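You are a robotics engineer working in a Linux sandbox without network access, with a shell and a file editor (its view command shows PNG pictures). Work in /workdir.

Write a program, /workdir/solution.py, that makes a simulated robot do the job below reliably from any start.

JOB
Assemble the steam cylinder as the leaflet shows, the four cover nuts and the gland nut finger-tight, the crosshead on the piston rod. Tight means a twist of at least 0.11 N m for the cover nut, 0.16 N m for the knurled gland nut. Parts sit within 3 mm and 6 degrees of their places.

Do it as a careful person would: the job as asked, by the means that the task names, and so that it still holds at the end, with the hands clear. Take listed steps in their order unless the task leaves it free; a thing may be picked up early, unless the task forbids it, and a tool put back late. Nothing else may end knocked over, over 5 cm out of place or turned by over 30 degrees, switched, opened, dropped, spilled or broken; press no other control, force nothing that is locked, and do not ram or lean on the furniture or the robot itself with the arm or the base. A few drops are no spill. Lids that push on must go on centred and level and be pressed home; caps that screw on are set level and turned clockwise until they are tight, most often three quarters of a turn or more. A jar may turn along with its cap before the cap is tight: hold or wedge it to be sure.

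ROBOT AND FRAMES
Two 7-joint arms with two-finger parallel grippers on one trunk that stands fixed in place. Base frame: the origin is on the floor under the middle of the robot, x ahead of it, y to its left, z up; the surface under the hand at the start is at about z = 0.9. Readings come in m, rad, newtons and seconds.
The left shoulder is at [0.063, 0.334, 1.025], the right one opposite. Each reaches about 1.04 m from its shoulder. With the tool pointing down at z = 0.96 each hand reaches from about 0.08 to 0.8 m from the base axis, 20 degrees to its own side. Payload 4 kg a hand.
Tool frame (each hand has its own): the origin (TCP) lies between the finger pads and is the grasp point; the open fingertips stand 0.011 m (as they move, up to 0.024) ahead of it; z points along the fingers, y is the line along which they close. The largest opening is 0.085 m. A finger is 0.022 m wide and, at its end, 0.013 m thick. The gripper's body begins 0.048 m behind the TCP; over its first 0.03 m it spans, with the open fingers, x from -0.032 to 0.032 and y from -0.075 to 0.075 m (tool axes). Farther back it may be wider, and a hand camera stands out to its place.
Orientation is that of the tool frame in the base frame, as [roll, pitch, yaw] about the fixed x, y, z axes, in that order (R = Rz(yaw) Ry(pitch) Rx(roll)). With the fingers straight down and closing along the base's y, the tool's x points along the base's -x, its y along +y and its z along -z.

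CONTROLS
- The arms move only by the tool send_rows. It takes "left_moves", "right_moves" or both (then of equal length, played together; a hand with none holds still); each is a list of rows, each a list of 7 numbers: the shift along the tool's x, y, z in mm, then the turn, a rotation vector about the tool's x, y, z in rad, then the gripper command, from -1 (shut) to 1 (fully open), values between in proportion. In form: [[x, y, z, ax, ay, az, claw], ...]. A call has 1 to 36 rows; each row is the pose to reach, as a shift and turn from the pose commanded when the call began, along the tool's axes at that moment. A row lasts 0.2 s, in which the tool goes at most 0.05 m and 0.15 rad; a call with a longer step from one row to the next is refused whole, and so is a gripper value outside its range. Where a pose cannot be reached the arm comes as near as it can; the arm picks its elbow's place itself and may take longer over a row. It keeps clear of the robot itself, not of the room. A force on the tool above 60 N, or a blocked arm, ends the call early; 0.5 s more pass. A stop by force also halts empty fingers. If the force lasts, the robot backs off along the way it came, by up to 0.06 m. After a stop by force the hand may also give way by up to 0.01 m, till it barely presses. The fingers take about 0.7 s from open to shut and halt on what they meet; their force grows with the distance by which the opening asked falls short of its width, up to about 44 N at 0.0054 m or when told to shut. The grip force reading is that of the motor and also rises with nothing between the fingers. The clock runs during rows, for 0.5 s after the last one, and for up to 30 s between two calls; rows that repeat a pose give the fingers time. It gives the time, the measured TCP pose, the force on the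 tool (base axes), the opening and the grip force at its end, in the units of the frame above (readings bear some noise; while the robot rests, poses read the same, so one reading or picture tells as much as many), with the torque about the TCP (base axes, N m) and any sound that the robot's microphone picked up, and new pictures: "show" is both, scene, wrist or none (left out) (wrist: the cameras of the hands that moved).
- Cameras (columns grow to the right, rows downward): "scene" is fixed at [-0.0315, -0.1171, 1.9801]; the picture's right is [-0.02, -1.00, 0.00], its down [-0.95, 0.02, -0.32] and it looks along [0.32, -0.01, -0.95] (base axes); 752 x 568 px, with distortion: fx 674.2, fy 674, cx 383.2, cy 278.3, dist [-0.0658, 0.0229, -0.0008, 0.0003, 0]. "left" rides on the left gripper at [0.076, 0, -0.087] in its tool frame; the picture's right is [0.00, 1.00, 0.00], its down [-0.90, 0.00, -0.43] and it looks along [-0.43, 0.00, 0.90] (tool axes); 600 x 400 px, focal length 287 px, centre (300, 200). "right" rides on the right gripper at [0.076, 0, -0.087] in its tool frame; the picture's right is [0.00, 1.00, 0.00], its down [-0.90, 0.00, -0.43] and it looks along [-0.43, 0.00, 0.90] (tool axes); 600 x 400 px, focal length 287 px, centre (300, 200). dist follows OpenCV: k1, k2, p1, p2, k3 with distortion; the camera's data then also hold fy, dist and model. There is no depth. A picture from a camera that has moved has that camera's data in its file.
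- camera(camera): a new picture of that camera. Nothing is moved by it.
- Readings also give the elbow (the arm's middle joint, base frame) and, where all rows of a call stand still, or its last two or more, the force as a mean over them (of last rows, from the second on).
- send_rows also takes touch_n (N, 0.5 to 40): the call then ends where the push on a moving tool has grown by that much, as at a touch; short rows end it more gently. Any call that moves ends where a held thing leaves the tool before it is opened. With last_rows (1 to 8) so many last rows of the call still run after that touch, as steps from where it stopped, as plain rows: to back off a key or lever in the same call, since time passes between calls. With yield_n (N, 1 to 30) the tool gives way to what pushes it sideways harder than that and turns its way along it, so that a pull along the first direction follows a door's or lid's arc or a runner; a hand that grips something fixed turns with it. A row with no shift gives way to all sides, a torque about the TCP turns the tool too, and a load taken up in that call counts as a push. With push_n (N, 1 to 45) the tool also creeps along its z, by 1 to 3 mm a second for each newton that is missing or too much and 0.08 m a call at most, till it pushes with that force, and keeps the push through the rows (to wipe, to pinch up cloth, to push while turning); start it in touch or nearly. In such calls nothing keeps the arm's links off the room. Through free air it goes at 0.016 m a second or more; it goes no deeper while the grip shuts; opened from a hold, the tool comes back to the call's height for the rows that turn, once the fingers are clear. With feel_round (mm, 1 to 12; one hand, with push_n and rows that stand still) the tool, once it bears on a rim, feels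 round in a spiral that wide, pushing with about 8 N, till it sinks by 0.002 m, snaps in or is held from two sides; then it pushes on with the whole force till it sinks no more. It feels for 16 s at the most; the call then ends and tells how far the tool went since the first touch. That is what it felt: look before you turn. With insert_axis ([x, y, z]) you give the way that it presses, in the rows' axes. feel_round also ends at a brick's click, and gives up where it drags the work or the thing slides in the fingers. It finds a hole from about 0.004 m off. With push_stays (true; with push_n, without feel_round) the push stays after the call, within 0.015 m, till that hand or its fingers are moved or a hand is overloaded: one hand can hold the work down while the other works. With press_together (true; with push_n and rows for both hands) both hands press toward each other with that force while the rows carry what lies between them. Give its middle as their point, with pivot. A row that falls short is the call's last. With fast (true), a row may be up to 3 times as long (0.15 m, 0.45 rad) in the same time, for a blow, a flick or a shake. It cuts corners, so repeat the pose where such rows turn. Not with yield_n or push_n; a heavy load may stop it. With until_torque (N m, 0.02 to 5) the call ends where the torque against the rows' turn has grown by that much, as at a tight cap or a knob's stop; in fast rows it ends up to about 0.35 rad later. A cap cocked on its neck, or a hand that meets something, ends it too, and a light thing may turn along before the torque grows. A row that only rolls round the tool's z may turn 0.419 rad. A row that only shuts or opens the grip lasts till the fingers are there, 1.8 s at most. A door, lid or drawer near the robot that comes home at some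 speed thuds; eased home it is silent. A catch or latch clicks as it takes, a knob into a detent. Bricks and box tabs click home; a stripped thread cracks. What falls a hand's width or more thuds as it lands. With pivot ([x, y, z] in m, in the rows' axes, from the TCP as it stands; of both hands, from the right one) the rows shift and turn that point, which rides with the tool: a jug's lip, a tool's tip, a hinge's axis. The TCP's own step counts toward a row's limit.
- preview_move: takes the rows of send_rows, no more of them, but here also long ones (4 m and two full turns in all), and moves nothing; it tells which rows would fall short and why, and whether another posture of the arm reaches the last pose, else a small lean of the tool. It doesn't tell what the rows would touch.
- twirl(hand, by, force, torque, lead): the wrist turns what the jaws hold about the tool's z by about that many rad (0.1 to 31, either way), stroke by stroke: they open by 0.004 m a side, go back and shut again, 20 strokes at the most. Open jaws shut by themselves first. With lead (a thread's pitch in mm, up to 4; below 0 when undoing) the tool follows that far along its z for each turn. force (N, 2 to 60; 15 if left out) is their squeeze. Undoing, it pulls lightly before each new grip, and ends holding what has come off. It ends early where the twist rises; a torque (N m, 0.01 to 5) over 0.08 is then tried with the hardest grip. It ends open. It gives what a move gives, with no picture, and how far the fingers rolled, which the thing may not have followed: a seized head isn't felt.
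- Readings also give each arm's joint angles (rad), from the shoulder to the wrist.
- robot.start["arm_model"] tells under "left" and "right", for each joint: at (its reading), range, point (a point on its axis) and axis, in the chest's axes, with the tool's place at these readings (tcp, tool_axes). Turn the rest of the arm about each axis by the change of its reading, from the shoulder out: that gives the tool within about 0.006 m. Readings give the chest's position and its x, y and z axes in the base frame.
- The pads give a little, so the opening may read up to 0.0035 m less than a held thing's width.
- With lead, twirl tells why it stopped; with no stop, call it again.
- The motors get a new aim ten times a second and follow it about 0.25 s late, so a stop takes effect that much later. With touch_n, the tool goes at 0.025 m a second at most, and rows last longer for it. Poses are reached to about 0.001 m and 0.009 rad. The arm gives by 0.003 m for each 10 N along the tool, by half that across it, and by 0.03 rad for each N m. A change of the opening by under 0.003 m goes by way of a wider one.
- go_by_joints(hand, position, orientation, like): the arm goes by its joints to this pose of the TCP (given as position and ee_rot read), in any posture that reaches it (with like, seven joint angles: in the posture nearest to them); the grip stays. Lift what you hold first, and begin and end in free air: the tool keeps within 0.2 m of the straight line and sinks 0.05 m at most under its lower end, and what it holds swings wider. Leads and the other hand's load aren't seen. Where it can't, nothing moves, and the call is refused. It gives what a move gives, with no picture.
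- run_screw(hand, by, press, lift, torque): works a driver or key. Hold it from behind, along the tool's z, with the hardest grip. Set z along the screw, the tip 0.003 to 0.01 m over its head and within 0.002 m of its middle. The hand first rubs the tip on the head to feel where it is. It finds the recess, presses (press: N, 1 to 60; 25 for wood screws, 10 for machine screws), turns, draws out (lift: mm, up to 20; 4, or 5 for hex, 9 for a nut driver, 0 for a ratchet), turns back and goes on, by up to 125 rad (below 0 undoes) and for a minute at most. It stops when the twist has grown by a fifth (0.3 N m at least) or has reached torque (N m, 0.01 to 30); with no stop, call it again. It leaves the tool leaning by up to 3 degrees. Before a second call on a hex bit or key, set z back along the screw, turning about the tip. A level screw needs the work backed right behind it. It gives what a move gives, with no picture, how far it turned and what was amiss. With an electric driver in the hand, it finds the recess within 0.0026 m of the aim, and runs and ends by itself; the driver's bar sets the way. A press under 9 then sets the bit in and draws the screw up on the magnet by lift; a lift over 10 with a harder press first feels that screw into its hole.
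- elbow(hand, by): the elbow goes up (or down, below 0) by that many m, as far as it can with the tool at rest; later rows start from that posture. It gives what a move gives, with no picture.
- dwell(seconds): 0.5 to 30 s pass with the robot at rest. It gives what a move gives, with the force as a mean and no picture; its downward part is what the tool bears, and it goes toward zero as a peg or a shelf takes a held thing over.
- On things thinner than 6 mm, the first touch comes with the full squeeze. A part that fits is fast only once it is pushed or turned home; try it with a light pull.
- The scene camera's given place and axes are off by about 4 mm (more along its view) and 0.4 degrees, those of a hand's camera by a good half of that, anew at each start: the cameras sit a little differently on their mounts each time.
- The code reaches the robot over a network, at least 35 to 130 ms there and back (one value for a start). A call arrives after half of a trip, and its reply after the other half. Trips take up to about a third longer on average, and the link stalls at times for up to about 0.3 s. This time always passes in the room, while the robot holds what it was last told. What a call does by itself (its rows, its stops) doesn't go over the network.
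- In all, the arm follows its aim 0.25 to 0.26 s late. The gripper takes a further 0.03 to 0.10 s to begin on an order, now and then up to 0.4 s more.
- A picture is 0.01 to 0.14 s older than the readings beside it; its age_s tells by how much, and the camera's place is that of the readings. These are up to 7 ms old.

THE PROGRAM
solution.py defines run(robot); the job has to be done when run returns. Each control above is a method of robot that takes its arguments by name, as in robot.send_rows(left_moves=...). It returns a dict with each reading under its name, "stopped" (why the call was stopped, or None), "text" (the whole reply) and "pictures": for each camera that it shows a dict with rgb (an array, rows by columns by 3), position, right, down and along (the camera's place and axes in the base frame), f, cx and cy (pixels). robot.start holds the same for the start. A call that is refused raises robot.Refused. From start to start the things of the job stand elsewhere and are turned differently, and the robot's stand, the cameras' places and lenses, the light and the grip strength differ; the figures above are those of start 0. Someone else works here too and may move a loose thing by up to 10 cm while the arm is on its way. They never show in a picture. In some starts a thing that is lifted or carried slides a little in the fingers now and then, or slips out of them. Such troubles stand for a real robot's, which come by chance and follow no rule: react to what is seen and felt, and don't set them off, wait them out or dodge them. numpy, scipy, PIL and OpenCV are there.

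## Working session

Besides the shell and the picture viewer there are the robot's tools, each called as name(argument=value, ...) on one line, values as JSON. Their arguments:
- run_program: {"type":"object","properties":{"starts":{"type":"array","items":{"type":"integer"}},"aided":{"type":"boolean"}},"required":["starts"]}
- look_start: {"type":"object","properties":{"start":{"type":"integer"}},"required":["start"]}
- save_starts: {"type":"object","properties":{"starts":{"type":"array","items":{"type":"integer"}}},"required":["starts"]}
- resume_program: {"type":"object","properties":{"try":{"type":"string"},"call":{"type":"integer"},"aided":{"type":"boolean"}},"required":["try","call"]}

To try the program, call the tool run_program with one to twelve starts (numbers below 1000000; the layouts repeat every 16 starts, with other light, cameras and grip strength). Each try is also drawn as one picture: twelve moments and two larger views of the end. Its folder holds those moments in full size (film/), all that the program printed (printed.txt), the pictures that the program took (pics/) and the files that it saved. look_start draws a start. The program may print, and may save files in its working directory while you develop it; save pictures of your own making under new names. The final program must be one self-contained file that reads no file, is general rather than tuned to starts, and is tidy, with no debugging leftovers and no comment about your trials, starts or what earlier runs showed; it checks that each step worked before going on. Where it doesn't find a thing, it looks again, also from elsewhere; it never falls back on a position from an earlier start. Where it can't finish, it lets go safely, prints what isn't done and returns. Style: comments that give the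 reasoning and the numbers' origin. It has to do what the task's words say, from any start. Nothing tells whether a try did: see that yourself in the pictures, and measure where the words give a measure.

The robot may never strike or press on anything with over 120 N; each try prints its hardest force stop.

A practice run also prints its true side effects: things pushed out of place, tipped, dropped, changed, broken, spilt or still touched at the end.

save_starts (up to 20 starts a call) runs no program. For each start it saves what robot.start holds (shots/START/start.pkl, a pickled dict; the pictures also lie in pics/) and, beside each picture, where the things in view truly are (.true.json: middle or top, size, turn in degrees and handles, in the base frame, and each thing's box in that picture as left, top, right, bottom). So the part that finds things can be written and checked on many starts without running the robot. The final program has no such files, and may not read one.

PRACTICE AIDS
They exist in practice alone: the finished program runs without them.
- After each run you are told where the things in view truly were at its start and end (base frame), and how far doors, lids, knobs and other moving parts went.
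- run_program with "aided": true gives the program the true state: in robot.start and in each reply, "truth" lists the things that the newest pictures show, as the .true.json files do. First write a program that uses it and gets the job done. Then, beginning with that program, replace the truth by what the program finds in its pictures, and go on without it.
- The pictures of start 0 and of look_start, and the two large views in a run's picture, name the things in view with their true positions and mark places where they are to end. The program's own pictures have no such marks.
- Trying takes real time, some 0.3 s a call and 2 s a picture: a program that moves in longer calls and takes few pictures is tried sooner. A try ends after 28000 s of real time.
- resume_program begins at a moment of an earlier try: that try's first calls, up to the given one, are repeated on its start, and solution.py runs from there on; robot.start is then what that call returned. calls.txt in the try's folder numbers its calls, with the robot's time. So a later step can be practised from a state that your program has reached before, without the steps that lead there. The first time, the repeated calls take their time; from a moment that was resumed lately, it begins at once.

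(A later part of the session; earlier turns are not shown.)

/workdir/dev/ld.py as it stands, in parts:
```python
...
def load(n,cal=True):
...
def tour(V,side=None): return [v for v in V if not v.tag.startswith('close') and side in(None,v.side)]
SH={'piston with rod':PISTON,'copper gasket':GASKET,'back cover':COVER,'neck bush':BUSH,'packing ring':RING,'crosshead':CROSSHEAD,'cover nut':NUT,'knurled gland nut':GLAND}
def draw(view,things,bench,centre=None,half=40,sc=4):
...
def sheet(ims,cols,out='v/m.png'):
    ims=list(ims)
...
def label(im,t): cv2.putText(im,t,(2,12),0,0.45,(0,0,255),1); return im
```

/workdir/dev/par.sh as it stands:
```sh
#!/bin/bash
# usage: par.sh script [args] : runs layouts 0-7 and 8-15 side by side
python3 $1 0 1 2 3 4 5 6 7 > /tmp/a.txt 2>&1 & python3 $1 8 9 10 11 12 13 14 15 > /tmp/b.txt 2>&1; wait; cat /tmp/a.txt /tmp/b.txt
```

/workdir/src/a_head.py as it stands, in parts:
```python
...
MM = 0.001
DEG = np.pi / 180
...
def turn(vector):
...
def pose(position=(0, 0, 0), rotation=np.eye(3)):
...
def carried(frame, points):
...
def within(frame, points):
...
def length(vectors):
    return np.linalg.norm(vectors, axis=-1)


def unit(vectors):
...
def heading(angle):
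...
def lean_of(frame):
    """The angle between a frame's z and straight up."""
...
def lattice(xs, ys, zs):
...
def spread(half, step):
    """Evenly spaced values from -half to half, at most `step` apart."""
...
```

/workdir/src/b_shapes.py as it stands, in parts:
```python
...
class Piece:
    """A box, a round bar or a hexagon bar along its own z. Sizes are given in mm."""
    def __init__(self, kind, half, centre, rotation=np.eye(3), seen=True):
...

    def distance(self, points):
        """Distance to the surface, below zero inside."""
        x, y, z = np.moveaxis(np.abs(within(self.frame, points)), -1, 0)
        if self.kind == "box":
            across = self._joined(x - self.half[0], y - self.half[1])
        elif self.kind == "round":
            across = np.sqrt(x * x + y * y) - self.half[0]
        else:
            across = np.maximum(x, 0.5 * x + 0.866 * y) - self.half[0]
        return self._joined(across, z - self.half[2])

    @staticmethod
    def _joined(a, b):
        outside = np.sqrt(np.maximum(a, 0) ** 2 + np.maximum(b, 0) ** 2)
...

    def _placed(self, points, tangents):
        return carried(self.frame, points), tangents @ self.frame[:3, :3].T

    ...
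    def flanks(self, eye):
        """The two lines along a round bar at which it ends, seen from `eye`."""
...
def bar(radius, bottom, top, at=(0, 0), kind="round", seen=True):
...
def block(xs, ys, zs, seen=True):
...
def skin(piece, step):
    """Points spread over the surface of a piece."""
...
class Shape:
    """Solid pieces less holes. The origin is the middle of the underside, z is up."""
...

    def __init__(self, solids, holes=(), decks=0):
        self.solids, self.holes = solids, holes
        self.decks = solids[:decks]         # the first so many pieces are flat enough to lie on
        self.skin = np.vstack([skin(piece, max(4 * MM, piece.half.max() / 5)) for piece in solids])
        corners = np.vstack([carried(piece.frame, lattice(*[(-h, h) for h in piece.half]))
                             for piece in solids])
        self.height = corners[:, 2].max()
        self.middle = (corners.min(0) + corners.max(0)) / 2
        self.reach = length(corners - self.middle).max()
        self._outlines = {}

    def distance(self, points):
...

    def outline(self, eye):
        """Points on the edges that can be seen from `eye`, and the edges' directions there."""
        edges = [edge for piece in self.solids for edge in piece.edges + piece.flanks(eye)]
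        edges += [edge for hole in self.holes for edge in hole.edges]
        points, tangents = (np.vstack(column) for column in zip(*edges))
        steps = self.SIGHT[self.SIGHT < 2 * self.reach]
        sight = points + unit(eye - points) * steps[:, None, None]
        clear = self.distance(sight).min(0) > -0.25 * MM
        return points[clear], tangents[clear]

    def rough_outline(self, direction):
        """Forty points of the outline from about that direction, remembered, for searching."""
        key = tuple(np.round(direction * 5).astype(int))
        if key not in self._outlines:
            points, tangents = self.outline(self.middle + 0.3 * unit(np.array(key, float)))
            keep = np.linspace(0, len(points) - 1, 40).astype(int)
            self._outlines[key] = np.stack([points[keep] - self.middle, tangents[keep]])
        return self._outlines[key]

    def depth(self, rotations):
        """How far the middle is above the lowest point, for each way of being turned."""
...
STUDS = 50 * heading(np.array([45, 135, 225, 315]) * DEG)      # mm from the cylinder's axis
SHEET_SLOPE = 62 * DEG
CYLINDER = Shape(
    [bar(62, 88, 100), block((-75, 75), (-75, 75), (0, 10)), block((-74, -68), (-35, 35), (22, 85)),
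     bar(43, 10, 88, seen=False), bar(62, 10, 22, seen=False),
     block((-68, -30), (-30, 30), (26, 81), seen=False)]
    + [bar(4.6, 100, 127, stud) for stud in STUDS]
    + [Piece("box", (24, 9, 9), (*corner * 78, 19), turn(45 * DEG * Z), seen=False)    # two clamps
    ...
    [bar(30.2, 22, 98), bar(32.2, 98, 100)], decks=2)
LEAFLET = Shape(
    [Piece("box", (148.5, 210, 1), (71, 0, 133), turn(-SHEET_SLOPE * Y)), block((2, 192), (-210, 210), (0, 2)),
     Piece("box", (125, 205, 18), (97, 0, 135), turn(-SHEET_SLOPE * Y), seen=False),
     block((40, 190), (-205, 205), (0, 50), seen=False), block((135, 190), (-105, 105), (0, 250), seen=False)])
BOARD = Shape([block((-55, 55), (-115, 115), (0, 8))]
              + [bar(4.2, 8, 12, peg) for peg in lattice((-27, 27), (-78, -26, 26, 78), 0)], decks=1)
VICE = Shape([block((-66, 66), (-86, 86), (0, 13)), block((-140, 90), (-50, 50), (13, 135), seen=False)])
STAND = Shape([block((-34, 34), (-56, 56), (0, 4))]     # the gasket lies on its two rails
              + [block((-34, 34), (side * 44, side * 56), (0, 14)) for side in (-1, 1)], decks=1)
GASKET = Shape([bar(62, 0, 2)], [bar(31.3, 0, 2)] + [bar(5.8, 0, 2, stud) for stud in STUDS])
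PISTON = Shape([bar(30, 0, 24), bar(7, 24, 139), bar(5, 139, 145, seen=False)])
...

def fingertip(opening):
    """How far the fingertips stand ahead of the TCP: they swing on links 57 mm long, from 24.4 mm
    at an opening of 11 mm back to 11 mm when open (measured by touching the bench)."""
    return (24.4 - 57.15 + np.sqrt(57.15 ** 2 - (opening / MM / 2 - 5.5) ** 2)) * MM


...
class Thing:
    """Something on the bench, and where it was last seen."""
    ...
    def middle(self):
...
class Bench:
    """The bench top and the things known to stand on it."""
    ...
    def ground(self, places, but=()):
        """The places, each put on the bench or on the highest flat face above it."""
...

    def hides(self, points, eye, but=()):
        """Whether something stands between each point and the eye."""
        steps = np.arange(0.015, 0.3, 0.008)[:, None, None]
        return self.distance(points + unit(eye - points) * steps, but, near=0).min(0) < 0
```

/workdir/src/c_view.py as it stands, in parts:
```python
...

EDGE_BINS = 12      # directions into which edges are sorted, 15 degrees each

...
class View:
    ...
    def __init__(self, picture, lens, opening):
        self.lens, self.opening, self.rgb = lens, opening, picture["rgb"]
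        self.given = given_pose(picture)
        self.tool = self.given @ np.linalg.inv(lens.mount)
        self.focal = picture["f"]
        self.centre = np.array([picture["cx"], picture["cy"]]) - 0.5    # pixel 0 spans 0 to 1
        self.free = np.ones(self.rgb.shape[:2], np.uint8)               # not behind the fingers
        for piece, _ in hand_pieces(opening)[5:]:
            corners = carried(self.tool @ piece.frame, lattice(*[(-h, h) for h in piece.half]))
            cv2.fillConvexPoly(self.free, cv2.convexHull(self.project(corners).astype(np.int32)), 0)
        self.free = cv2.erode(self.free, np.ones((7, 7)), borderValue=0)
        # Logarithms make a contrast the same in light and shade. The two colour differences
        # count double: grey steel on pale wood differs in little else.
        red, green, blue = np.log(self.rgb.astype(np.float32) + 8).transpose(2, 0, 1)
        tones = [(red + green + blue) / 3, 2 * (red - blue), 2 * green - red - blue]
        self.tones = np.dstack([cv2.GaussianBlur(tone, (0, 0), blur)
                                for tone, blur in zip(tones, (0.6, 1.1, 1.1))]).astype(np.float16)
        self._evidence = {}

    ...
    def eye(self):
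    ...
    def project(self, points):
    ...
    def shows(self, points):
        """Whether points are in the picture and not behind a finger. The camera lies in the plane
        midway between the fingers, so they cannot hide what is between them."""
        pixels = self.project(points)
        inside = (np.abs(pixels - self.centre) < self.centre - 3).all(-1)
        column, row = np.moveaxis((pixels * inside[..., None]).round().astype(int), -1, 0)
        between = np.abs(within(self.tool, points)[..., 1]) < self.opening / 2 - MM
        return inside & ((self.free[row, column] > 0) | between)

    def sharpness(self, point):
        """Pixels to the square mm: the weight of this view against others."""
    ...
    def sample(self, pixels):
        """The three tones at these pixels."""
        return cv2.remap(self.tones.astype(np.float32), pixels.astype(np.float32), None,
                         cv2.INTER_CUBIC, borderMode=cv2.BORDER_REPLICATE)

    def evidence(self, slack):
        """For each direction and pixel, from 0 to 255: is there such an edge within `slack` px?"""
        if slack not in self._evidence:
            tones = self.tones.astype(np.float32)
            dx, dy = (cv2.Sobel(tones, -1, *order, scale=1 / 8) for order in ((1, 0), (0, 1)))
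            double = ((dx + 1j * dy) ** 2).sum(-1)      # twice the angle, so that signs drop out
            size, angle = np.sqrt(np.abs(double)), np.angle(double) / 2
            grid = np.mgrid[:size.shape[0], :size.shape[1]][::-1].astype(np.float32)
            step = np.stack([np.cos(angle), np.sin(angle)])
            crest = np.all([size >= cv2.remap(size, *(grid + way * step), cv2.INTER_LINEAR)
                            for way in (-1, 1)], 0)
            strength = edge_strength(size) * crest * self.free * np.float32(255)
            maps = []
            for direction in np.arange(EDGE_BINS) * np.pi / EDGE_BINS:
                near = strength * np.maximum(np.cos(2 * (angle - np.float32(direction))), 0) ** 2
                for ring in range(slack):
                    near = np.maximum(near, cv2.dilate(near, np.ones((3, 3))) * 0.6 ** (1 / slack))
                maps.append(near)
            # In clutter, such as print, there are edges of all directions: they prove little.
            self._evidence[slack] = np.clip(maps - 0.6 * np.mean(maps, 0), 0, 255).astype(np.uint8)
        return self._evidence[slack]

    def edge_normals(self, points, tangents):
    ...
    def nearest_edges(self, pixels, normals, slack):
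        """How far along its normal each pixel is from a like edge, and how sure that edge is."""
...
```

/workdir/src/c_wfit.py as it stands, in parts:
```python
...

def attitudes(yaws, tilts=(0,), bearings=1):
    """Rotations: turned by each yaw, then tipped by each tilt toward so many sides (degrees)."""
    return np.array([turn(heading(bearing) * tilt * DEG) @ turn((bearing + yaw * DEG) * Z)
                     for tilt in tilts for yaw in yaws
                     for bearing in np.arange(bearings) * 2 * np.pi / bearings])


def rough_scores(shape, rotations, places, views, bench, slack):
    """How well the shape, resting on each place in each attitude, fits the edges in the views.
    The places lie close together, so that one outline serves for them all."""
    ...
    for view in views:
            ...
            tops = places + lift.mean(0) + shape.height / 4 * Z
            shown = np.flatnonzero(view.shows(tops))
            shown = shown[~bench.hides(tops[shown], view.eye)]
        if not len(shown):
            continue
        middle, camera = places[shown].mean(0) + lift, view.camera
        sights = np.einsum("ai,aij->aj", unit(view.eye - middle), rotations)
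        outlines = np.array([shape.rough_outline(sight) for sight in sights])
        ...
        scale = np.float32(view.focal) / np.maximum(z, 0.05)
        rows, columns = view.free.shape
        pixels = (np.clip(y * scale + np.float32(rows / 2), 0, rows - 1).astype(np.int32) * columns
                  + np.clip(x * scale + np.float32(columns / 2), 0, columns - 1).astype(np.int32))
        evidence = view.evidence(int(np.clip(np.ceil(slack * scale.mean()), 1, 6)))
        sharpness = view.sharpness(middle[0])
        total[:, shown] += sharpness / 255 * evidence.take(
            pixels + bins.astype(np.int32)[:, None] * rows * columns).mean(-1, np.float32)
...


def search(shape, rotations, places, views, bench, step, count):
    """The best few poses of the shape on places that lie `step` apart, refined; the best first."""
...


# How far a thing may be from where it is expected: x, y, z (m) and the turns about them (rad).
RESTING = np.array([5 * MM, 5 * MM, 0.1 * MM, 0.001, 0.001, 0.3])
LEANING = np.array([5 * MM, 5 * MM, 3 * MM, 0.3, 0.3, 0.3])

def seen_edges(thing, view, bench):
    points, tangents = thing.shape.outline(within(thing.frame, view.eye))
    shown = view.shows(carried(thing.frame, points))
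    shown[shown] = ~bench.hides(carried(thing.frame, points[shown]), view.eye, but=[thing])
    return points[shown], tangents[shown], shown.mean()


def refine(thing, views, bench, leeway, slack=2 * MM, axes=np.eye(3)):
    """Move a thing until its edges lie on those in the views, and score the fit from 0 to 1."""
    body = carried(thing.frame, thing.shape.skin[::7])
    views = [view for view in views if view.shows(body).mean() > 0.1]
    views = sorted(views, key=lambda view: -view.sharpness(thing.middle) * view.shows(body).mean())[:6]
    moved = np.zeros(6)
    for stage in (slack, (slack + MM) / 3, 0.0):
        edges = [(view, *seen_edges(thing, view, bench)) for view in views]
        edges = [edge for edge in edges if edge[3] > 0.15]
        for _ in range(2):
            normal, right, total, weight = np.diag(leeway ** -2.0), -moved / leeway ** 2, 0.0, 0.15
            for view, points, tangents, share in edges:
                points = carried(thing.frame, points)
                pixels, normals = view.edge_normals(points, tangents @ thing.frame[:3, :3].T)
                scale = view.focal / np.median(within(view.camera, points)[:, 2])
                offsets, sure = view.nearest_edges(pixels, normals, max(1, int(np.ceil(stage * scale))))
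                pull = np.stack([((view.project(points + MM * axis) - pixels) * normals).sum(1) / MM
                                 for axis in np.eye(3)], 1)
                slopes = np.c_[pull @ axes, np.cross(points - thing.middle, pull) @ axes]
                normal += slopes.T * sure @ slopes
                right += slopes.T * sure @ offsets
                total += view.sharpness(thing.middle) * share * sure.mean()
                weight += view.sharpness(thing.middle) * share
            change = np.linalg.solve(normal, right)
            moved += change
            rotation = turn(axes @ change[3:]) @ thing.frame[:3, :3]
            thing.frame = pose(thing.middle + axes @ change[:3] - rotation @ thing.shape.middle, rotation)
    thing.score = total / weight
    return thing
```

```bash
cd /workdir && python3 - <<'E'
p='/workdir/src/b_shapes.py'; s=open(p).read()
s=s.replace('''    def __init__(self, solids, holes=(), decks=0):
        self.solids, self.holes = solids, holes
''','''    def __init__(self, name, solids, holes=(), decks=0, period=0, tilts=()):
        self.name, self.solids, self.holes = name, solids, holes
        self.period = period * DEG          # the turn after which it looks the same; 0 if round
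        self.tilts = np.array(tilts) * DEG  # how it may lean on an edge or lie on its side
''')
s=s.replace("CYLINDER = Shape(\n    [","CYLINDER = Shape(\n    \"cylinder\",\n    [").replace("LEAFLET = Shape(\n    [","LEAFLET = Shape(\n    \"leaflet\",\n    [")
s=s.replace('BOARD = Shape([','BOARD = Shape("peg board", [').replace('STAND = Shape([','STAND = Shape("gasket stand", [')
old=s[s.index('VICE = '):s.index('STAND = ')]
s=s.replace(old,'VICE = Shape("vice", [block((-205, -73), (355, 530), (0, 25)), block((-280, -50), (390, 490), (0, 135))])\n')
old=s[s.index('GASKET = '):s.index('def fingertip')]
new='''GASKET = Shape("gasket", [bar(62, 0, 2)], [bar(31.3, 0, 2)] + [bar(5.8, 0, 2, stud) for stud in STUDS],
               period=90, tilts=(8,))
PISTON = Shape("piston", [bar(30, 0, 24), bar(7, 24, 139), bar(5, 139, 145, seen=False)], tilts=(10, 100))
COVER = Shape("back cover", [bar(62, 3, 15), bar(17, 15, 45), bar(29, 0, 3, seen=False)],
              [bar(12.4, 19, 45)] + [bar(5.8, 3, 15, stud) for stud in STUDS],
              decks=1, period=90, tilts=(7,))
LEANS = (20, 35, 50, 65, 90)
NUT = Shape("cover nut", [bar(8.5, 0, 8, kind="hexagon")], [bar(5, 0, 8)], period=60, tilts=LEANS)
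BUSH = Shape("neck bush", [bar(12, 0, 9)], [bar(7.6, 0, 9)], tilts=LEANS)
RING = Shape("packing ring", [bar(12, 0, 8)], [bar(7.6, 0, 8)], tilts=LEANS)
GLAND = Shape("gland nut", [bar(22.5, 0, 15.5)], [bar(7.6, 12, 15.5), bar(17.2, 0, 12)], tilts=(15, 30, 90))
CROSSHEAD = Shape(
    "crosshead",
    [bar(11, 0, 18), block((-18, 18), (-11, 11), (18, 52)),
     block((18, 22), (-13, 13), (16, 54)), block((-22, -18), (-13, 13), (16, 54))],
    [bar(7.2, 0, 16), Piece("round", (4, 4, 11), (0, 0, 35), turn(90 * DEG * X))],
    period=180, tilts=(45, 60, 75, 90))


'''
s=s.replace(old,new)
old=s[s.index('    def hides('):]
new='''    def hides(self, points, eye, but=()):
        """Whether something stands between each point and the eye."""
        ways, hidden = unit(eye - points), np.zeros(len(points), bool)
        for thing in self.things:
            if thing not in but and thing.shape.height > 0.011:
                nearest = np.maximum(((thing.middle - points) * ways).sum(1), 0)[:, None]
                close = ~hidden & (length(points + ways * nearest - thing.middle) < thing.shape.reach)
                if close.any():
                    steps = nearest[close] + spread(thing.shape.reach, thing.shape.reach / 9)
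                    sight = points[close, None] + ways[close, None] * np.maximum(steps, 0.012)[..., None]
                    hidden[close] = thing.distance(sight).min(1) < 0
        return hidden
'''
s=s.replace(old,new)
open(p,'w').write(s)

p='/workdir/src/c_wfit.py'; s=open(p).read()
old=s[s.index('def attitudes'):s.index('def rough_scores')]
new='''def upright(shape, step):
    """The ways in which a shape may stand, about `step` (rad) apart."""
    return np.array([turn(yaw * Z) for yaw in np.arange(0, max(shape.period, step) - 1e-6, step)])


def leaning(shape, bearings):
    """The ways in which it may lean or lie: toward so many sides, on a face or on a corner."""
    yaws = np.linspace(0, shape.period, 2 if shape.reach < 0.05 else 8, endpoint=False)
    return np.array([turn(heading(bearing) * tilt) @ turn((bearing + yaw) * Z)
                     for tilt in shape.tilts for yaw in np.unique(yaws)
                     for bearing in np.arange(bearings) * 2 * np.pi / bearings])


'''
s=s.replace(old,new)
s=s.replace('''            shown = np.flatnonzero(view.shows(tops))
            shown = shown[~bench.hides(tops[shown], view.eye)]
''','''            shown = np.flatnonzero(view.shows(tops))
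            if len(shown):
                cells, cell = np.unique(np.round(tops[shown] / 0.01), axis=0, return_index=True,
                                        return_inverse=True)[1:]
                shown = shown[~bench.hides(tops[shown[cells]], view.eye)[cell.ravel()]]
''')
old=s[s.index('def search('):s.index('# How far a thing may be')]
new='''def peaks(shape, rotations, places, views, bench, step, count):
    """Of places that lie `step` apart, the few where the shape fits best."""
    scores = np.zeros(len(places))
    tiles = np.unique(np.floor(places[:, :2] / 0.09), axis=0, return_inverse=True)[1].ravel()
    for tile in np.unique(tiles):
        scores[tiles == tile] = rough_scores(shape, rotations, places[tiles == tile], views, bench,
                                             0.6 * step).max(0)
    found = []
    while len(found) < count and scores.max(initial=0) > 0.1:
        found.append(places[scores.argmax()])
        scores[length(places - found[-1]) < min(shape.reach, 0.03)] = 0
    return found


def fit(shape, rotations, places, views, bench, leeway):
    """The shape on the best of these close places, in the best of these attitudes, refined."""
    scores = rough_scores(shape, rotations, places, views, bench, 1.2 * MM)
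    rotation, place = (options[best] for options, best in
                       zip((rotations, places), np.unravel_index(scores.argmax(), scores.shape)))
    frame = pose(place + shape.depth(rotation) * Z - rotation @ shape.middle, rotation)
    return refine(Thing(shape, frame), views, bench, leeway)


'''
s=s.replace(old,new)
open(p,'w').write(s)
E
cat >> dev/ld.py <<'E'
def station(n,C,big=True):
    b=Bench(); F=pickle.load(open(f'/workdir/data/{n}/big.pkl','rb')); del F[3]
    b.things=[Thing(s,f) for s,f in zip((CYLINDER,LEAFLET,BOARD,COVER,GASKET,PISTON),F)][:6 if big else 3]+[Thing(VICE,F[0])]
    return b
E
cat > dev/t_small.py <<'E'
exec(open('/workdir/dev/ld.py').read())
for n in map(int,sys.argv[1:]):
    V,C,T,lens=load(n); b=station(n,C); W=tour(V)
    def area(step):
        P=b.ground(C+[.02,-.14,0]+lattice(spread(.22,step),spread(.46,step),0))
        return P[b.distance(P+.014*Z,near=.005)>.0045]
    for sh,step,cnt in((CROSSHEAD,.005,6),(GLAND,.004,3),(RING,.0025,10),(NUT,.002,16)):
        t=time.time(); pk=peaks(sh,upright(sh,30*DEG),area(step),W,b,step,cnt); t1=time.time()-t
        tr=[t for t in T if SH.get(t['name']) is sh or (sh is RING and t['name']=='neck bush')]
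        out=[]; found=[]
        for k,p in enumerate(pk):
            near=lambda r,s: p+lattice(spread(r,s),spread(r,s),0)
            f=fit(sh,upright(sh,10*DEG),near(step,.001),W,b,RESTING); g=None
            if f.score<.55:
                P=near(sh.reach/2,step/1.5); P[:,2]=min(b.ground(near(sh.reach,sh.reach))[:,2]); g=fit(sh,leaning(sh,12),P,W,b,LEANING)
            best=g if g and g.score>f.score+.05 else f
            d=[(length(best.middle-t['centre']),t['tilt']) for t in tr]; d=min(d)
            found.append((best.score,best,d[0]<.004))
            out.append((best.score,f"{'*' if d[0]<.004 else ''}{best.score:.2f}"+(f"(#{k} {f.score:.2f} t{lean_of(best.frame)/DEG:.0f}/{d[1]} {d[0]*1000:.1f})" if d[0]<.02 and (d[1] or best is g or d[0]>.0025) else '')+('t' if best is g else '')))
        print(n,f'{sh.name[:9]:9}',' '.join(o for _,o in sorted(out,reverse=True)[:len(tr)+3]),f'| {t1:.1f} {time.time()-t:.1f}', 'MISS' if sum(x[2] for x in found)<len(tr) else '')
        b.things+=[x[1] for x in found if x[2]]
E
dev/par.sh dev/t_small.py | sort -k2,2.7 -s | cut -c1-160
```

```text
0 cover nut *0.78 *0.75 *0.74 *0.73 0.58 0.49 0.47t | 5.2 14.3 
1 cover nut *0.75 *0.72 *0.70 *0.68 0.57 0.56 0.55 | 4.0 9.4 
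2 cover nut *0.73 *0.72 *0.66 *0.60(#6 0.27 t62/55 0.8)t 0.52 0.51 0.46 | 4.5 13.1 
3 cover nut *0.76 *0.75 *0.69 *0.66 0.57t 0.53 0.50 | 7.1 22.1 
4 cover nut *0.77 *0.74 *0.74 *0.71 0.56 0.55 0.52 | 6.1 16.8 
5 cover nut *0.80 *0.76 *0.73 *0.73 0.65t 0.62 0.61t | 6.0 17.0 
6 cover nut *0.71 *0.71 *0.71 *0.68 0.51 0.51 0.51 | 4.5 12.6 
7 cover nut *0.76 *0.70 *0.66 *0.66 0.54 0.53 0.50 | 4.6 13.4 
8 cover nut *0.78 *0.77 *0.73 *0.69 0.61 0.59 0.51 | 5.1 15.2 
9 cover nut *0.70 *0.69 *0.64(#6 0.42 t26/28 0.5)t *0.60 0.46 0.46 0.44 | 3.9 11.4 
10 cover nut *0.77 *0.76 *0.76 *0.66(#6 0.44 t43/43 1.2)t 0.56t 0.53t 0.52 | 4.5 12.9 
11 cover nut *0.74 *0.71 *0.71 *0.67(#7 0.45 t45/48 1.5)t 0.52 0.51 0.46 | 8.0 22.2 
12 cover nut *0.78 *0.75 *0.75 *0.74 0.54t 0.53 0.52 | 6.0 17.4 
13 cover nut *0.74 *0.74 *0.73 *0.71(#7 0.39 t45/45 1.3)t 0.53 0.52 0.51 | 5.5 15.7 
14 cover nut *0.72 *0.68 *0.68 *0.65 0.51 0.48 0.44 | 4.5 12.9 
15 cover nut *0.77 *0.75 *0.73 *0.73 0.65t 0.64t 0.62t | 4.8 10.5 
0 crosshead *0.60 0.42 0.40t 0.19t | 6.2 10.6 
1 crosshead *0.58 0.38 0.33 0.30 | 6.4 11.5 
2 crosshead *0.55(#4 0.24 t58/57 2.1)t 0.29t 0.28 0.25 | 5.3 9.2 
3 crosshead *0.56 0.39t 0.33t 0.26 | 6.2 11.4 
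4 crosshead *0.70 0.49t 0.37 0.36t | 9.0 16.1 
5 crosshead *0.71 0.44t 0.40t 0.35 | 8.0 14.4 
6 crosshead *0.57 0.37t 0.32 0.29 | 7.1 13.5 
7 crosshead *0.62 0.42t 0.25 0.24 | 6.4 10.3 
8 crosshead *0.64 0.42t 0.42t 0.38t | 7.0 13.6 
9 crosshead *0.60 0.32t 0.31 0.22t | 7.5 10.9 
10 crosshead *0.65 0.43t 0.25 0.20 | 5.8 9.1 
11 crosshead *0.69 0.43t 0.26 0.25 | 7.5 12.1 
12 crosshead *0.65 0.37t 0.36 0.31 | 8.6 14.6 
13 crosshead *0.63 0.36 0.36 0.17 | 7.8 11.9 
14 crosshead *0.62 0.38t 0.34t 0.32 | 7.0 12.0 
15 crosshead 0.38 0.36 0.32t 0.29 | 7.0 10.5 MISS
0 gland nut *0.78 0.42t 0.34t | 3.1 4.9 
1 gland nut *0.73 0.32 0.31 | 2.6 4.0 
2 gland nut *0.70 0.39t 0.24 | 2.5 3.6 
3 gland nut *0.70 0.25 0.22 | 3.5 5.5 
4 gland nut *0.76 0.33t 0.25 | 3.9 6.0 
5 gland nut *0.80 0.40t 0.30t | 3.7 5.6 
6 gland nut *0.76 0.32t 0.22 | 3.7 5.7 
7 gland nut *0.68 0.30t 0.30 | 2.6 4.4 
8 gland nut *0.76 0.41t 0.32 | 3.6 5.7 
9 gland nut *0.73 0.29t 0.23 | 2.6 3.9 
10 gland nut *0.76 0.36t 0.27 | 3.1 5.0 
11 gland nut *0.73 0.39t 0.32t | 3.6 5.9 
12 gland nut *0.79 0.30t 0.28 | 4.1 6.4 
13 gland nut *0.80 0.37t 0.21 | 3.5 5.4 
14 gland nut *0.72 0.36t 0.26t | 3.3 4.8 
15 gland nut *0.72 0.35t 0.32 | 3.1 5.1 
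0 packing r *0.84 *0.77 *0.73(#5 0.51 t49/45 1.3)t 0.49 0.49 0.48t | 3.7 9.6 
1 packing r *0.88 *0.86 *0.83 0.49 0.45 0.42 | 2.7 6.9 
2 packing r *0.76 *0.74 *0.70 0.44 0.43 0.41 | 2.9 7.1 
3 packing r *0.82 *0.78 *0.73 0.56t 0.47 0.44 | 3.6 10.6 
4 packing r *0.89 *0.83 *0.81 0.48 0.46 0.45t | 5.0 12.1 
5 packing r *0.89 *0.78 *0.77 0.52 0.49 0.47 | 4.0 10.7 
6 packing r *0.81 *0.77 *0.77 0.49 0.48 0.45 | 3.8 9.3 
7 packing r *0.83 *0.79 *0.70 0.43 0.43 0.42 | 3.5 9.4 
8 packing r *0.89 *0.86 *0.80 0.54 0.46 0.44 | 3.9 9.1 
9 packing r *0.71 *0.70 *0.66 0.45 0.41 0.40 | 2.9 7.1 
10 packing r *0.84 *0.81 *0.78 0.49 0.49 0.45 | 4.0 8.1 
11 packing r *0.81 *0.77 *0.77 0.50 0.44 0.42 | 4.9 12.6 
12 packing r *0.82 *0.81 *0.74 0.55t 0.50 0.48 | 4.7 10.5 
13 packing r *0.84 *0.83 *0.82 0.51 0.50t 0.49t | 3.7 9.7 
14 packing r *0.79 *0.76 *0.71 0.45 0.43 0.43 | 3.9 9.3 
15 packing r *0.81 *0.80 *0.79 0.49 0.48 0.47 | 3.4 9.0 
```

```bash
cd /workdir && cat > dev/t_dim.py <<'E'
exec(open('/workdir/dev/ld.py').read())
D=[(load(n),n) for n in (0,4,5,8,12,13,15)]
def cases(name):
    out=[]
    for (V,C,T,lens),n in D:
        b=station(n,C,False)
        for t in T:
            if t['name']==name and t['tilt']==0:
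                c=np.array(t['centre']); vs=[v for v in V if v.shows(c) and length(v.eye-c)<.36 and not b.hides(c[None],v.eye)[0]]
                vs=sorted(vs,key=lambda v:length(v.eye-c))[:4]
                out.append((b.ground(c[None])[0]+(.014*Z if 'gasket' in name else 0),t['yaw']*DEG,vs,b))
    return out[:8]
def tune(name,make,x):
    cs=cases(name); x=np.array(x,float)
    things=[refine(Thing(make(*x),pose(p,turn(y*Z))),vs,b,RESTING) for p,y,vs,b in cs]
    def score(x):
        sh=make(*x); tot=0
        for th,(p,y,vs,b) in zip(things,cs):
            for v in vs:
                pts,tg=sh.outline(within(th.frame,v.eye)); pts=carried(th.frame,pts); m=v.shows(pts)
                if m.sum()>5: px,nr=v.edge_normals(pts[m],tg[m]@th.frame[:3,:3].T); tot+=v.nearest_edges(px,nr,1)[1].mean()*v.sharpness(p)
        return tot
    s0=best=score(x)
    for step in(1,.5,.25):
        for i in range(len(x)):
            for d in(step,-step):
                while True:
                    y=x.copy(); y[i]+=d; s=score(y)
                    if s<=best*1.0005: break
                    x,best=y,s
    print(name,x,round(best/s0,3),flush=True)
if sys.argv[1]=='0':
  tune('cover nut',lambda a,h,r:Shape('',[bar(a,0,h,kind='hexagon')],[bar(r,0,h)]),[8.5,8,5])
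  tune('packing ring',lambda a,h,r:Shape('',[bar(a,0,h)],[bar(r,0,h)]),[12,8,7.6])
  tune('neck bush',lambda a,h,r:Shape('',[bar(a,0,h)],[bar(r,0,h)]),[12,9,7.6])
  tune('knurled gland nut',lambda a,h,r,d:Shape('',[bar(a,0,h)],[bar(r,d,h),bar(17.2,0,d)]),[22.5,15.5,7.6,12])
  tune('back cover',lambda a,h,r,H,q,s:Shape('',[bar(a,3,h),bar(r,h,H)],[bar(q,19,H)]+[bar(s,3,h,st) for st in STUDS]),[62,15,17,45,12.4,5.8])
else:
  tune('crosshead',lambda r,z0,z1,a,b,c,d,s0,s1,p,q:Shape('',[bar(r,0,z0),block((-a,a),(-b,b),(z0,z1)),block((a,c),(-d,d),(s0,s1)),block((-a,-c),(-d,d),(s0,s1))],[Piece("round", (p, p, b), (0, 0, q), turn(90 * DEG * X))]),[11,18,52,18,11,22,13,16,54,4,35])
  tune('piston with rod',lambda a,h,r,H:Shape('',[bar(a,0,h),bar(r,h,H)]),[30,24,7,139])
E
(python3 dev/t_dim.py 0 > /tmp/a.txt 2>&1 & python3 dev/t_dim.py 1 >/tmp/b.txt 2>&1; wait); cat /tmp/a.txt /tmp/b.txt; python3 -m cProfile -s tottime dev/t_small.py 3 | head -28 | cut -c1-150
```

```text
cover nut [8.25 7.5  5.25] 1.036
packing ring [11.75  7.    7.6 ] 1.077
neck bush [11.75  8.25  7.85] 1.029
knurled gland nut [22.25 14.5   7.6   9.25] 1.106
back cover [61.75 15.   17.   44.   12.15  5.8 ] 1.027
crosshead [12.75 17.25 50.   17.25 11.   21.75 12.5  14.5  53.75  4.   35.  ] 1.219
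piston with rod [ 30.    23.25   7.   141.5 ] 1.032
3 crosshead *0.56 0.39t 0.33t 0.26 | 6.0 10.3 
3 gland nut *0.70 0.25 0.22 | 2.9 4.6 
3 packing r *0.82 *0.78 *0.73 0.56t 0.47 0.44 | 3.2 8.0 
3 cover nut *0.76 *0.75 *0.69 *0.66 0.57t 0.53 0.50 | 4.8 15.1 
         5313784 function calls (5296995 primitive calls) in 39.677 seconds

   Ordered by: internal time

   ncalls  tottime  percall  cumtime  percall filename:lineno(function)
    61797    5.629    0.000    5.629    0.000 {method 'astype' of 'numpy.ndarray' objects}
   193094    2.724    0.000    2.724    0.000 {method 'reduce' of 'numpy.ufunc' objects}
     2534    2.446    0.001    4.980    0.002 c_view.py:76(evidence)
      313    2.350    0.008   23.607    0.075 c_wfit.py:16(rough_scores)
    72703    2.173    0.000    2.173    0.000 b_shapes.py:23(_joined)
    96817    2.087    0.000    2.087    0.000 a_head.py:56(within)
    52065    1.733    0.000    6.712    0.000 b_shapes.py:12(distance)
     3985    1.399    0.000    9.397    0.002 b_shapes.py:245(hides)
     6878    1.311    0.000    1.311    0.000 {method 'take' of 'numpy.ndarray' objects}
    10136    1.023    0.000    1.023    0.000 c_wfit.py:40(<genexpr>)
   143392    0.779    0.000    1.144    0.000 numeric.py:1420(normalize_axis_tuple)
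     2891    0.747    0.000    0.747    0.000 {method 'argsort' of 'numpy.ndarray' objects}
    70544    0.723    0.000    1.511    0.000 _linalg.py:2623(norm)
    77272    0.638    0.000    0.638    0.000 a_head.py:52(carried)
     1810    0.635    0.000    6.518    0.004 c_view.py:103(nearest_edges)
     1946    0.611    0.000    0.611    0.000 {remap}
    22410    0.599    0.000    1.009    0.000 c_view.py:49(project)
    71509    0.585    0.000    1.988    0.000 numeric.py:1482(moveaxis)
     8052    0.571    0.000    1.574    0.000 c_view.py:58(shows)
```

```bash
cd /workdir && python3 - <<'E'
p='/workdir/src/b_shapes.py'; s=open(p).read()
old=s[s.index('PISTON = '):s.index('def fingertip')]
new='''PISTON = Shape("piston", [bar(30, 0, 23.3), bar(7, 23.3, 141), bar(5, 141, 145, seen=False)],
               tilts=(10, 100))
COVER = Shape("back cover", [bar(61.8, 3, 15), bar(17, 15, 44.2), bar(29, 0, 3, seen=False)],
              [bar(12.2, 19, 44.2)] + [bar(5.8, 3, 15, stud) for stud in STUDS],
              decks=1, period=90, tilts=(7,))
LEANS = (20, 35, 50, 65, 90)
NUT = Shape("cover nut", [bar(8.3, 0, 7.5, kind="hexagon")], [bar(5.2, 0, 7.5)], period=60, tilts=LEANS)
BUSH = Shape("neck bush", [bar(11.8, 0, 8.3)], [bar(7.8, 0, 8.3)], tilts=LEANS)
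RING = Shape("packing ring", [bar(11.8, 0, 7.3)], [bar(7.6, 0, 7.3)], tilts=LEANS)
GLAND = Shape("gland nut", [bar(22.3, 0, 14.6)], [bar(7.6, 10, 14.6), bar(17.2, 0, 10)], tilts=(15, 30, 90))
CROSSHEAD = Shape(
    "crosshead",
    [bar(12.8, 0, 17), block((-17.3, 17.3), (-11, 11), (17, 50))]
    + [block((side * 17.3, side * 21.8), (-12.6, 12.6), (14.5, 53.7)) for side in (-1, 1)],
    [bar(7.2, 0, 16), Piece("round", (4, 4, 11), (0, 0, 35), turn(90 * DEG * X))],
    period=180, tilts=(45, 60, 75, 90))


'''
s=s.replace(old,new)
old=s[s.index('    def distance(self, points):\n        """Distance to the surface'):s.index('    def _placed')]
new='''    def distance(self, points):
        """Distance to the surface, below zero inside; off a corner it is a little too short."""
        points = np.abs(within(self.frame, points))
        x, y, z = points[..., 0], points[..., 1], points[..., 2]
        if self.kind == "box":
            across = np.maximum(x - self.half[0], y - self.half[1])
        elif self.kind == "round":
            across = np.sqrt(x * x + y * y) - self.half[0]
        else:
            across = np.maximum(x, 0.5 * x + 0.866 * y) - self.half[0]
        return np.maximum(across, z - self.half[2])

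'''
s=s.replace(old,new)
old=s[s.index('    def outline(self, eye):'):s.index('    def rough_outline')]
new='''    def outline(self, eye):
        """Points on the edges that can be seen from `eye`, the edges' directions there, and
        whether they belong to a hole."""
        edges = [edge for piece in self.solids for edge in piece.edges + piece.flanks(eye)]
        outer = sum(len(points) for points, _ in edges)
        edges += [edge for hole in self.holes for edge in hole.edges]
        points, tangents = (np.vstack(column) for column in zip(*edges))
        steps = self.SIGHT[self.SIGHT < 2 * self.reach]
        sight = points + unit(eye - points) * steps[:, None, None]
        clear = self.distance(sight).min(0) > -0.25 * MM
        return points[clear], tangents[clear], np.flatnonzero(clear) >= outer

'''
s=s.replace(old,new).replace("points, tangents = self.outline(self.middle","points, tangents, _ = self.outline(self.middle")
open(p,'w').write(s)
p='/workdir/src/a_head.py'; s=open(p).read()
s=s.replace("    return np.linalg.norm(vectors, axis=-1)",'    return np.sqrt(np.einsum("...i,...i", vectors, vectors))')
open(p,'w').write(s)
p='/workdir/src/c_view.py'; s=open(p).read()
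s=s.replace("EDGE_BINS = 12      # directions into which edges are sorted, 15 degrees each","EDGE_BINS = 8       # directions into which edges are sorted")
s=s.replace('''        self.tones = np.dstack([cv2.GaussianBlur(tone, (0, 0), blur)
                                for tone, blur in zip(tones, (0.6, 1.1, 1.1))]).astype(np.float16)
''','''        self._tones = np.dstack([cv2.GaussianBlur(tone, (0, 0), blur) * 4000     # as small integers
                                 for tone, blur in zip(tones, (0.6, 1.1, 1.1))]).astype(np.int16)
''').replace('''cv2.remap(self.tones.astype(np.float32), pixels.astype(np.float32), None,
                         cv2.INTER_CUBIC, borderMode=cv2.BORDER_REPLICATE)''','''cv2.remap(self._tones, pixels.astype(np.float32), None, cv2.INTER_CUBIC,
                         borderMode=cv2.BORDER_REPLICATE) / np.float32(4000)''').replace("tones = self.tones.astype(np.float32)","tones = self._tones / np.float32(4000)")
s=s.replace("        column, row = np.moveaxis((pixels * inside[..., None]).round().astype(int), -1, 0)\n","        pixels = (pixels * inside[..., None]).round().astype(int)\n").replace("self.free[row, column] > 0","self.free[pixels[..., 1], pixels[..., 0]] > 0")
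old=s[s.index("            maps = []\n"):s.index("        return self._evidence[slack]")]
new='''            sides = np.cos(2 * angle), np.sin(2 * angle)
            maps = []
            for double in np.arange(EDGE_BINS, dtype=np.float32) * np.float32(2 * np.pi / EDGE_BINS):
                near = strength * np.maximum(sides[0] * np.cos(double) + sides[1] * np.sin(double), 0) ** 2
                for _ in range(slack):
                    near = np.maximum(near, cv2.dilate(near, np.ones((3, 3))) * 0.6 ** (1 / slack))
                maps.append(near)
            # In clutter, such as print, there are edges of all directions: they prove little.
            self._evidence[slack] = np.maximum(maps - 0.6 * np.mean(maps, 0), 0).astype(np.uint8)
'''
s=s.replace(old,new)
open(p,'w').write(s)
p='/workdir/src/c_wfit.py'; s=open(p).read()
s=s.replace("view.evidence(int(np.clip(np.ceil(slack * scale.mean()), 1, 6)))","view.evidence(2 ** np.searchsorted([1.5, 3], slack * np.sqrt(sharpness) / MM))")
s=s.replace("        sharpness = view.sharpness(middle[0])\n","").replace("        rows, columns = view.free.shape\n","        (rows, columns), sharpness = view.free.shape, view.sharpness(middle[0])\n")
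s=s.replace('''                cells, cell = np.unique(np.round(tops[shown] / 0.01), axis=0, return_index=True,
                                        return_inverse=True)[1:]
                shown = shown[~bench.hides(tops[shown[cells]], view.eye)[cell.ravel()]]
''','''                _, cells, cell = np.unique(np.round(tops[shown] / 0.012) @ (1, 1e3, 1e6), True, True)
                shown = shown[~bench.hides(tops[shown[cells]], view.eye)[cell]]
''')
s=s.replace("    tiles = np.unique(np.floor(places[:, :2] / 0.09), axis=0, return_inverse=True)[1].ravel()\n","    tiles = np.floor(places / 0.11) @ (1, 1e3, 0)\n")
old=s[s.index('def seen_edges'):]
new='''def seen_edges(thing, view, bench):
    """The part of a thing's outline that a view shows, and its share of the whole."""
    outline = thing.shape.outline(within(thing.frame, view.eye))
    points = carried(thing.frame, outline[0])
    shown = view.shows(points)
    shown[shown] = ~bench.hides(points[shown], view.eye, but=[thing])
    return [column[shown] for column in outline], shown.mean()


def refine(thing, views, bench, leeway, slack=2 * MM, axes=np.eye(3)):
    """Move a thing until its edges lie on those in the views, and score the fit from 0 to 1."""
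    body = carried(thing.frame, thing.shape.skin[::7])
    views = sorted(views, key=lambda view: -view.sharpness(thing.middle) * view.shows(body).mean())
    edges = [(view, *seen_edges(thing, view, bench)) for view in views[:6] if view.shows(body).any()]
    moved = np.zeros(6)
    for reach in (slack, slack, (slack + MM) / 3, 0.0, 0.0):
        normal, right = np.diag(leeway ** -2.0), -moved / leeway ** 2
        total, weight = np.zeros(2), np.zeros(2)
        for view, (points, tangents, inner), share in edges:
            if share < 0.15:
                continue
            points = carried(thing.frame, points)
            pixels, normals = view.edge_normals(points, tangents @ thing.frame[:3, :3].T)
            scale = view.focal / within(view.camera, points)[:, 2].mean()
            offsets, sure = view.nearest_edges(pixels, normals, max(1, int(np.ceil(reach * scale))))
            pull = ((view.project(points + MM * axes.T[:, None]) - pixels) * normals).sum(-1).T / MM
            slopes = np.c_[pull, np.cross((points - thing.middle) @ axes, pull)]
            normal += slopes.T * sure @ slopes
            right += slopes.T * sure @ offsets
            worth = view.sharpness(thing.middle) * share / len(points)
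            total += worth * np.bincount(inner, sure, 2)
            weight += worth * np.bincount(inner, minlength=2)
        change = np.linalg.solve(normal, right)
        moved += change
        rotation = turn(axes @ change[3:]) @ thing.frame[:3, :3]
        thing.frame = pose(thing.middle + axes @ change[:3] - rotation @ thing.shape.middle, rotation)
    # A peg or a screw fits a nut's hole, a knot its outside: the outside is given half the say.
    thing.score = (total.sum() / (weight.sum() + 0.15) + min(total[0] / (weight[0] + 0.1), total.sum() / (weight.sum() + 0.15))) / 2
    thing.parts = total / (weight + 1e-6), weight
    return thing
'''
s=s.replace(old,new)
open(p,'w').write(s)
p='/workdir/dev/t_small.py'; s=open(p).read()
s=s.replace("if f.score<.55:","if f.score<.6:").replace("{best.score:.2f}\"+","{best.score:.2f}\"+(f'[{best.parts[0][0]:.2f} {best.parts[0][1]:.2f}]' if sh is NUT else '')+").replace("len(tr)+3","len(tr)+2").replace("            found.append(","            if sh is NUT and d[0]>.01 and best.score>.5: FP.append(label(draw(max(W,key=lambda v:v.shows(best.middle)*v.sharpness(best.middle)),[best],b,best.middle,20,3),f'{n} {best.score:.2f}'))\n            found.append(").replace("for n in map","FP=[]\nfor n in map")+"if FP: sheet(FP,12,f'v/fp{sys.argv[1]}.png')\n"
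open(p,'w').write(s)
E
dev/par.sh dev/t_small.py | sort -k2,2.7 -s | cut -c1-200 | grep -v gland
```

```text
0 cover nut *0.79[0.81 0.85] *0.76[0.80 0.82] *0.75[0.77 0.80] *0.72[0.77 0.71] 0.57[0.58 0.63] 0.53[0.55 0.54] | 3.4 7.8 
1 cover nut *0.75[0.77 0.83] *0.71[0.75 0.70] *0.68[0.73 0.66] *0.64[0.69 0.62] 0.58[0.61 0.62] 0.57[0.60 0.58] | 3.0 7.5 
2 cover nut *0.72[0.75 0.74] *0.71[0.75 0.72] *0.62[0.65 0.60] *0.55[0.55 0.68](#7 0.28 t59/55 0.7)t 0.50[0.52 0.53] 0.48[0.49 0.53] | 3.0 7.5 
3 cover nut *0.77[0.79 0.81] *0.74[0.77 0.77] *0.69[0.70 0.73] *0.65[0.71 0.62] 0.53[0.58 0.51] 0.50[0.51 0.54] | 3.4 7.8 
4 cover nut *0.79[0.80 0.86] *0.74[0.76 0.83] *0.73[0.76 0.78] *0.70[0.72 0.79] 0.55[0.55 0.62] 0.54[0.55 0.60] | 3.5 8.4 
5 cover nut *0.79[0.81 0.88] *0.75[0.79 0.79] *0.75[0.77 0.78] *0.74[0.77 0.76] 0.58[0.62 0.58] 0.57[0.58 0.70]t | 3.6 8.5 
6 cover nut *0.71[0.75 0.74] *0.71[0.75 0.70] *0.70[0.72 0.76] *0.68[0.73 0.67] 0.51[0.51 0.57] 0.49[0.50 0.54] | 3.8 8.4 
7 cover nut *0.77[0.80 0.82] *0.70[0.73 0.76] *0.64[0.68 0.62] *0.62[0.69 0.58] 0.53[0.56 0.55] 0.53[0.55 0.56] | 3.7 8.0 
8 cover nut *0.78[0.79 0.88] *0.75[0.79 0.78] *0.74[0.77 0.78] *0.69[0.71 0.74] 0.62[0.64 0.62] 0.58[0.64 0.56] | 3.3 7.6 
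9 cover nut *0.69[0.70 0.76] *0.68[0.73 0.67] *0.59[0.59 0.71](#6 0.41 t28/28 0.7)t *0.57[0.63 0.55] 0.46[0.51 0.43] 0.45[0.53 0.37] | 3.1 7.6 
10 cover nut *0.78[0.81 0.80] *0.77[0.79 0.82] *0.75[0.77 0.84] *0.64[0.65 0.69](#7 0.45 t43/43 1.1)t 0.53[0.56 0.53] 0.51[0.51 0.58] | 3.2 7.1 
11 cover nut *0.75[0.79 0.76] *0.71[0.76 0.72] *0.69[0.71 0.76] *0.67[0.68 0.71](#7 0.42 t47/48 1.5)t 0.51[0.53 0.52] 0.49[0.50 0.56] | 3.4 8.5 
12 cover nut *0.79[0.81 0.86] *0.77[0.79 0.82] *0.74[0.77 0.78] *0.70[0.72 0.85] 0.56[0.57 0.61]t 0.51[0.52 0.56] | 3.3 8.6 
13 cover nut *0.73[0.78 0.73] *0.73[0.73 0.81] *0.72[0.74 0.80] *0.68[0.67 0.85](#8 0.41 t44/45 1.2)t 0.54[0.56 0.56] 0.52[0.55 0.57] | 3.5 8.5 
14 cover nut *0.73[0.76 0.80] *0.70[0.73 0.71] *0.67[0.70 0.70] *0.66[0.70 0.66] 0.51[0.52 0.54] 0.45[0.46 0.52] | 3.5 8.4 
15 cover nut *0.77[0.79 0.82] *0.77[0.79 0.82] *0.73[0.73 0.81] *0.72[0.75 0.79] 0.57[0.68 0.83]t 0.55[0.65 0.84]t | 3.3 7.0 
0 crosshead *0.71 0.43t 0.17 | 6.5 8.7 
1 crosshead *0.68 0.43 0.28t | 5.7 8.1 
2 crosshead *0.60(#5 0.23 t58/57 1.5)t 0.24t 0.20t | 5.4 7.7 
3 crosshead *0.68 0.33t 0.32t | 5.6 8.4 
4 crosshead *0.75 0.41t 0.32 | 5.4 7.9 
5 crosshead *0.77 0.40t 0.36 | 5.8 8.7 
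6 crosshead *0.67 0.33t 0.33 | 5.8 8.9 
7 crosshead *0.67 0.30 0.23t | 6.2 7.8 
8 crosshead *0.74 0.42t 0.33 | 6.5 9.8 
9 crosshead *0.66 0.35 0.29t | 5.5 7.4 
10 crosshead *0.70 0.29t 0.29t | 5.6 8.0 
11 crosshead *0.73 0.38t 0.36 | 5.8 7.5 
12 crosshead *0.73 0.41t 0.36 | 5.2 7.3 
13 crosshead *0.73 0.40t 0.38t | 6.3 8.7 
14 crosshead *0.70 0.29t 0.28t | 5.9 8.3 
15 crosshead *0.60(#4 0.29 t89/90 1.4)t *0.55(#5 0.20 t89/90 1.9)t 0.44t | 6.3 9.0 
0 packing r *0.87 *0.81(#7 0.41 t45/45 1.2)t *0.80 0.48 0.45 | 2.3 4.6 
1 packing r *0.88 *0.88 *0.82 0.47 0.45 | 2.1 4.2 
2 packing r *0.80 *0.76 *0.74 0.44 0.41 | 2.0 4.0 
3 packing r *0.86 *0.77 *0.77 0.49t 0.47 | 2.2 4.5 
4 packing r *0.91 *0.87 *0.80 0.50 0.46t | 2.1 4.3 
5 packing r *0.90 *0.84 *0.76 0.50 0.50 | 2.5 4.9 
6 packing r *0.85 *0.81 *0.77 0.47 0.44 | 2.3 4.7 
7 packing r *0.84 *0.84 *0.75 0.44 0.42 | 2.5 4.7 
8 packing r *0.90 *0.89 *0.77 0.52 0.47t | 2.1 4.4 
9 packing r *0.75 *0.72 *0.67 0.45t 0.41 | 2.1 4.3 
10 packing r *0.88 *0.86 *0.78 0.49 0.48 | 2.4 4.5 
11 packing r *0.82 *0.82 *0.82 0.50t 0.43 | 2.2 4.3 
12 packing r *0.84 *0.80 *0.80 0.53t 0.51 | 2.1 4.0 
13 packing r *0.87 *0.85 *0.81 0.50 0.48t | 2.4 4.7 
14 packing r *0.81 *0.80 *0.79 0.46 0.45 | 2.3 4.6 
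15 packing r *0.84 *0.84 *0.82 0.47 0.46 | 2.4 4.7 
```

```bash
cd /workdir && python3 -c "
import cv2,numpy as np
cv2.imwrite('v/m.png',np.vstack([cv2.imread('v/fp0.png'),cv2.imread('v/fp8.png')]))"
```

```text
(no output)
```

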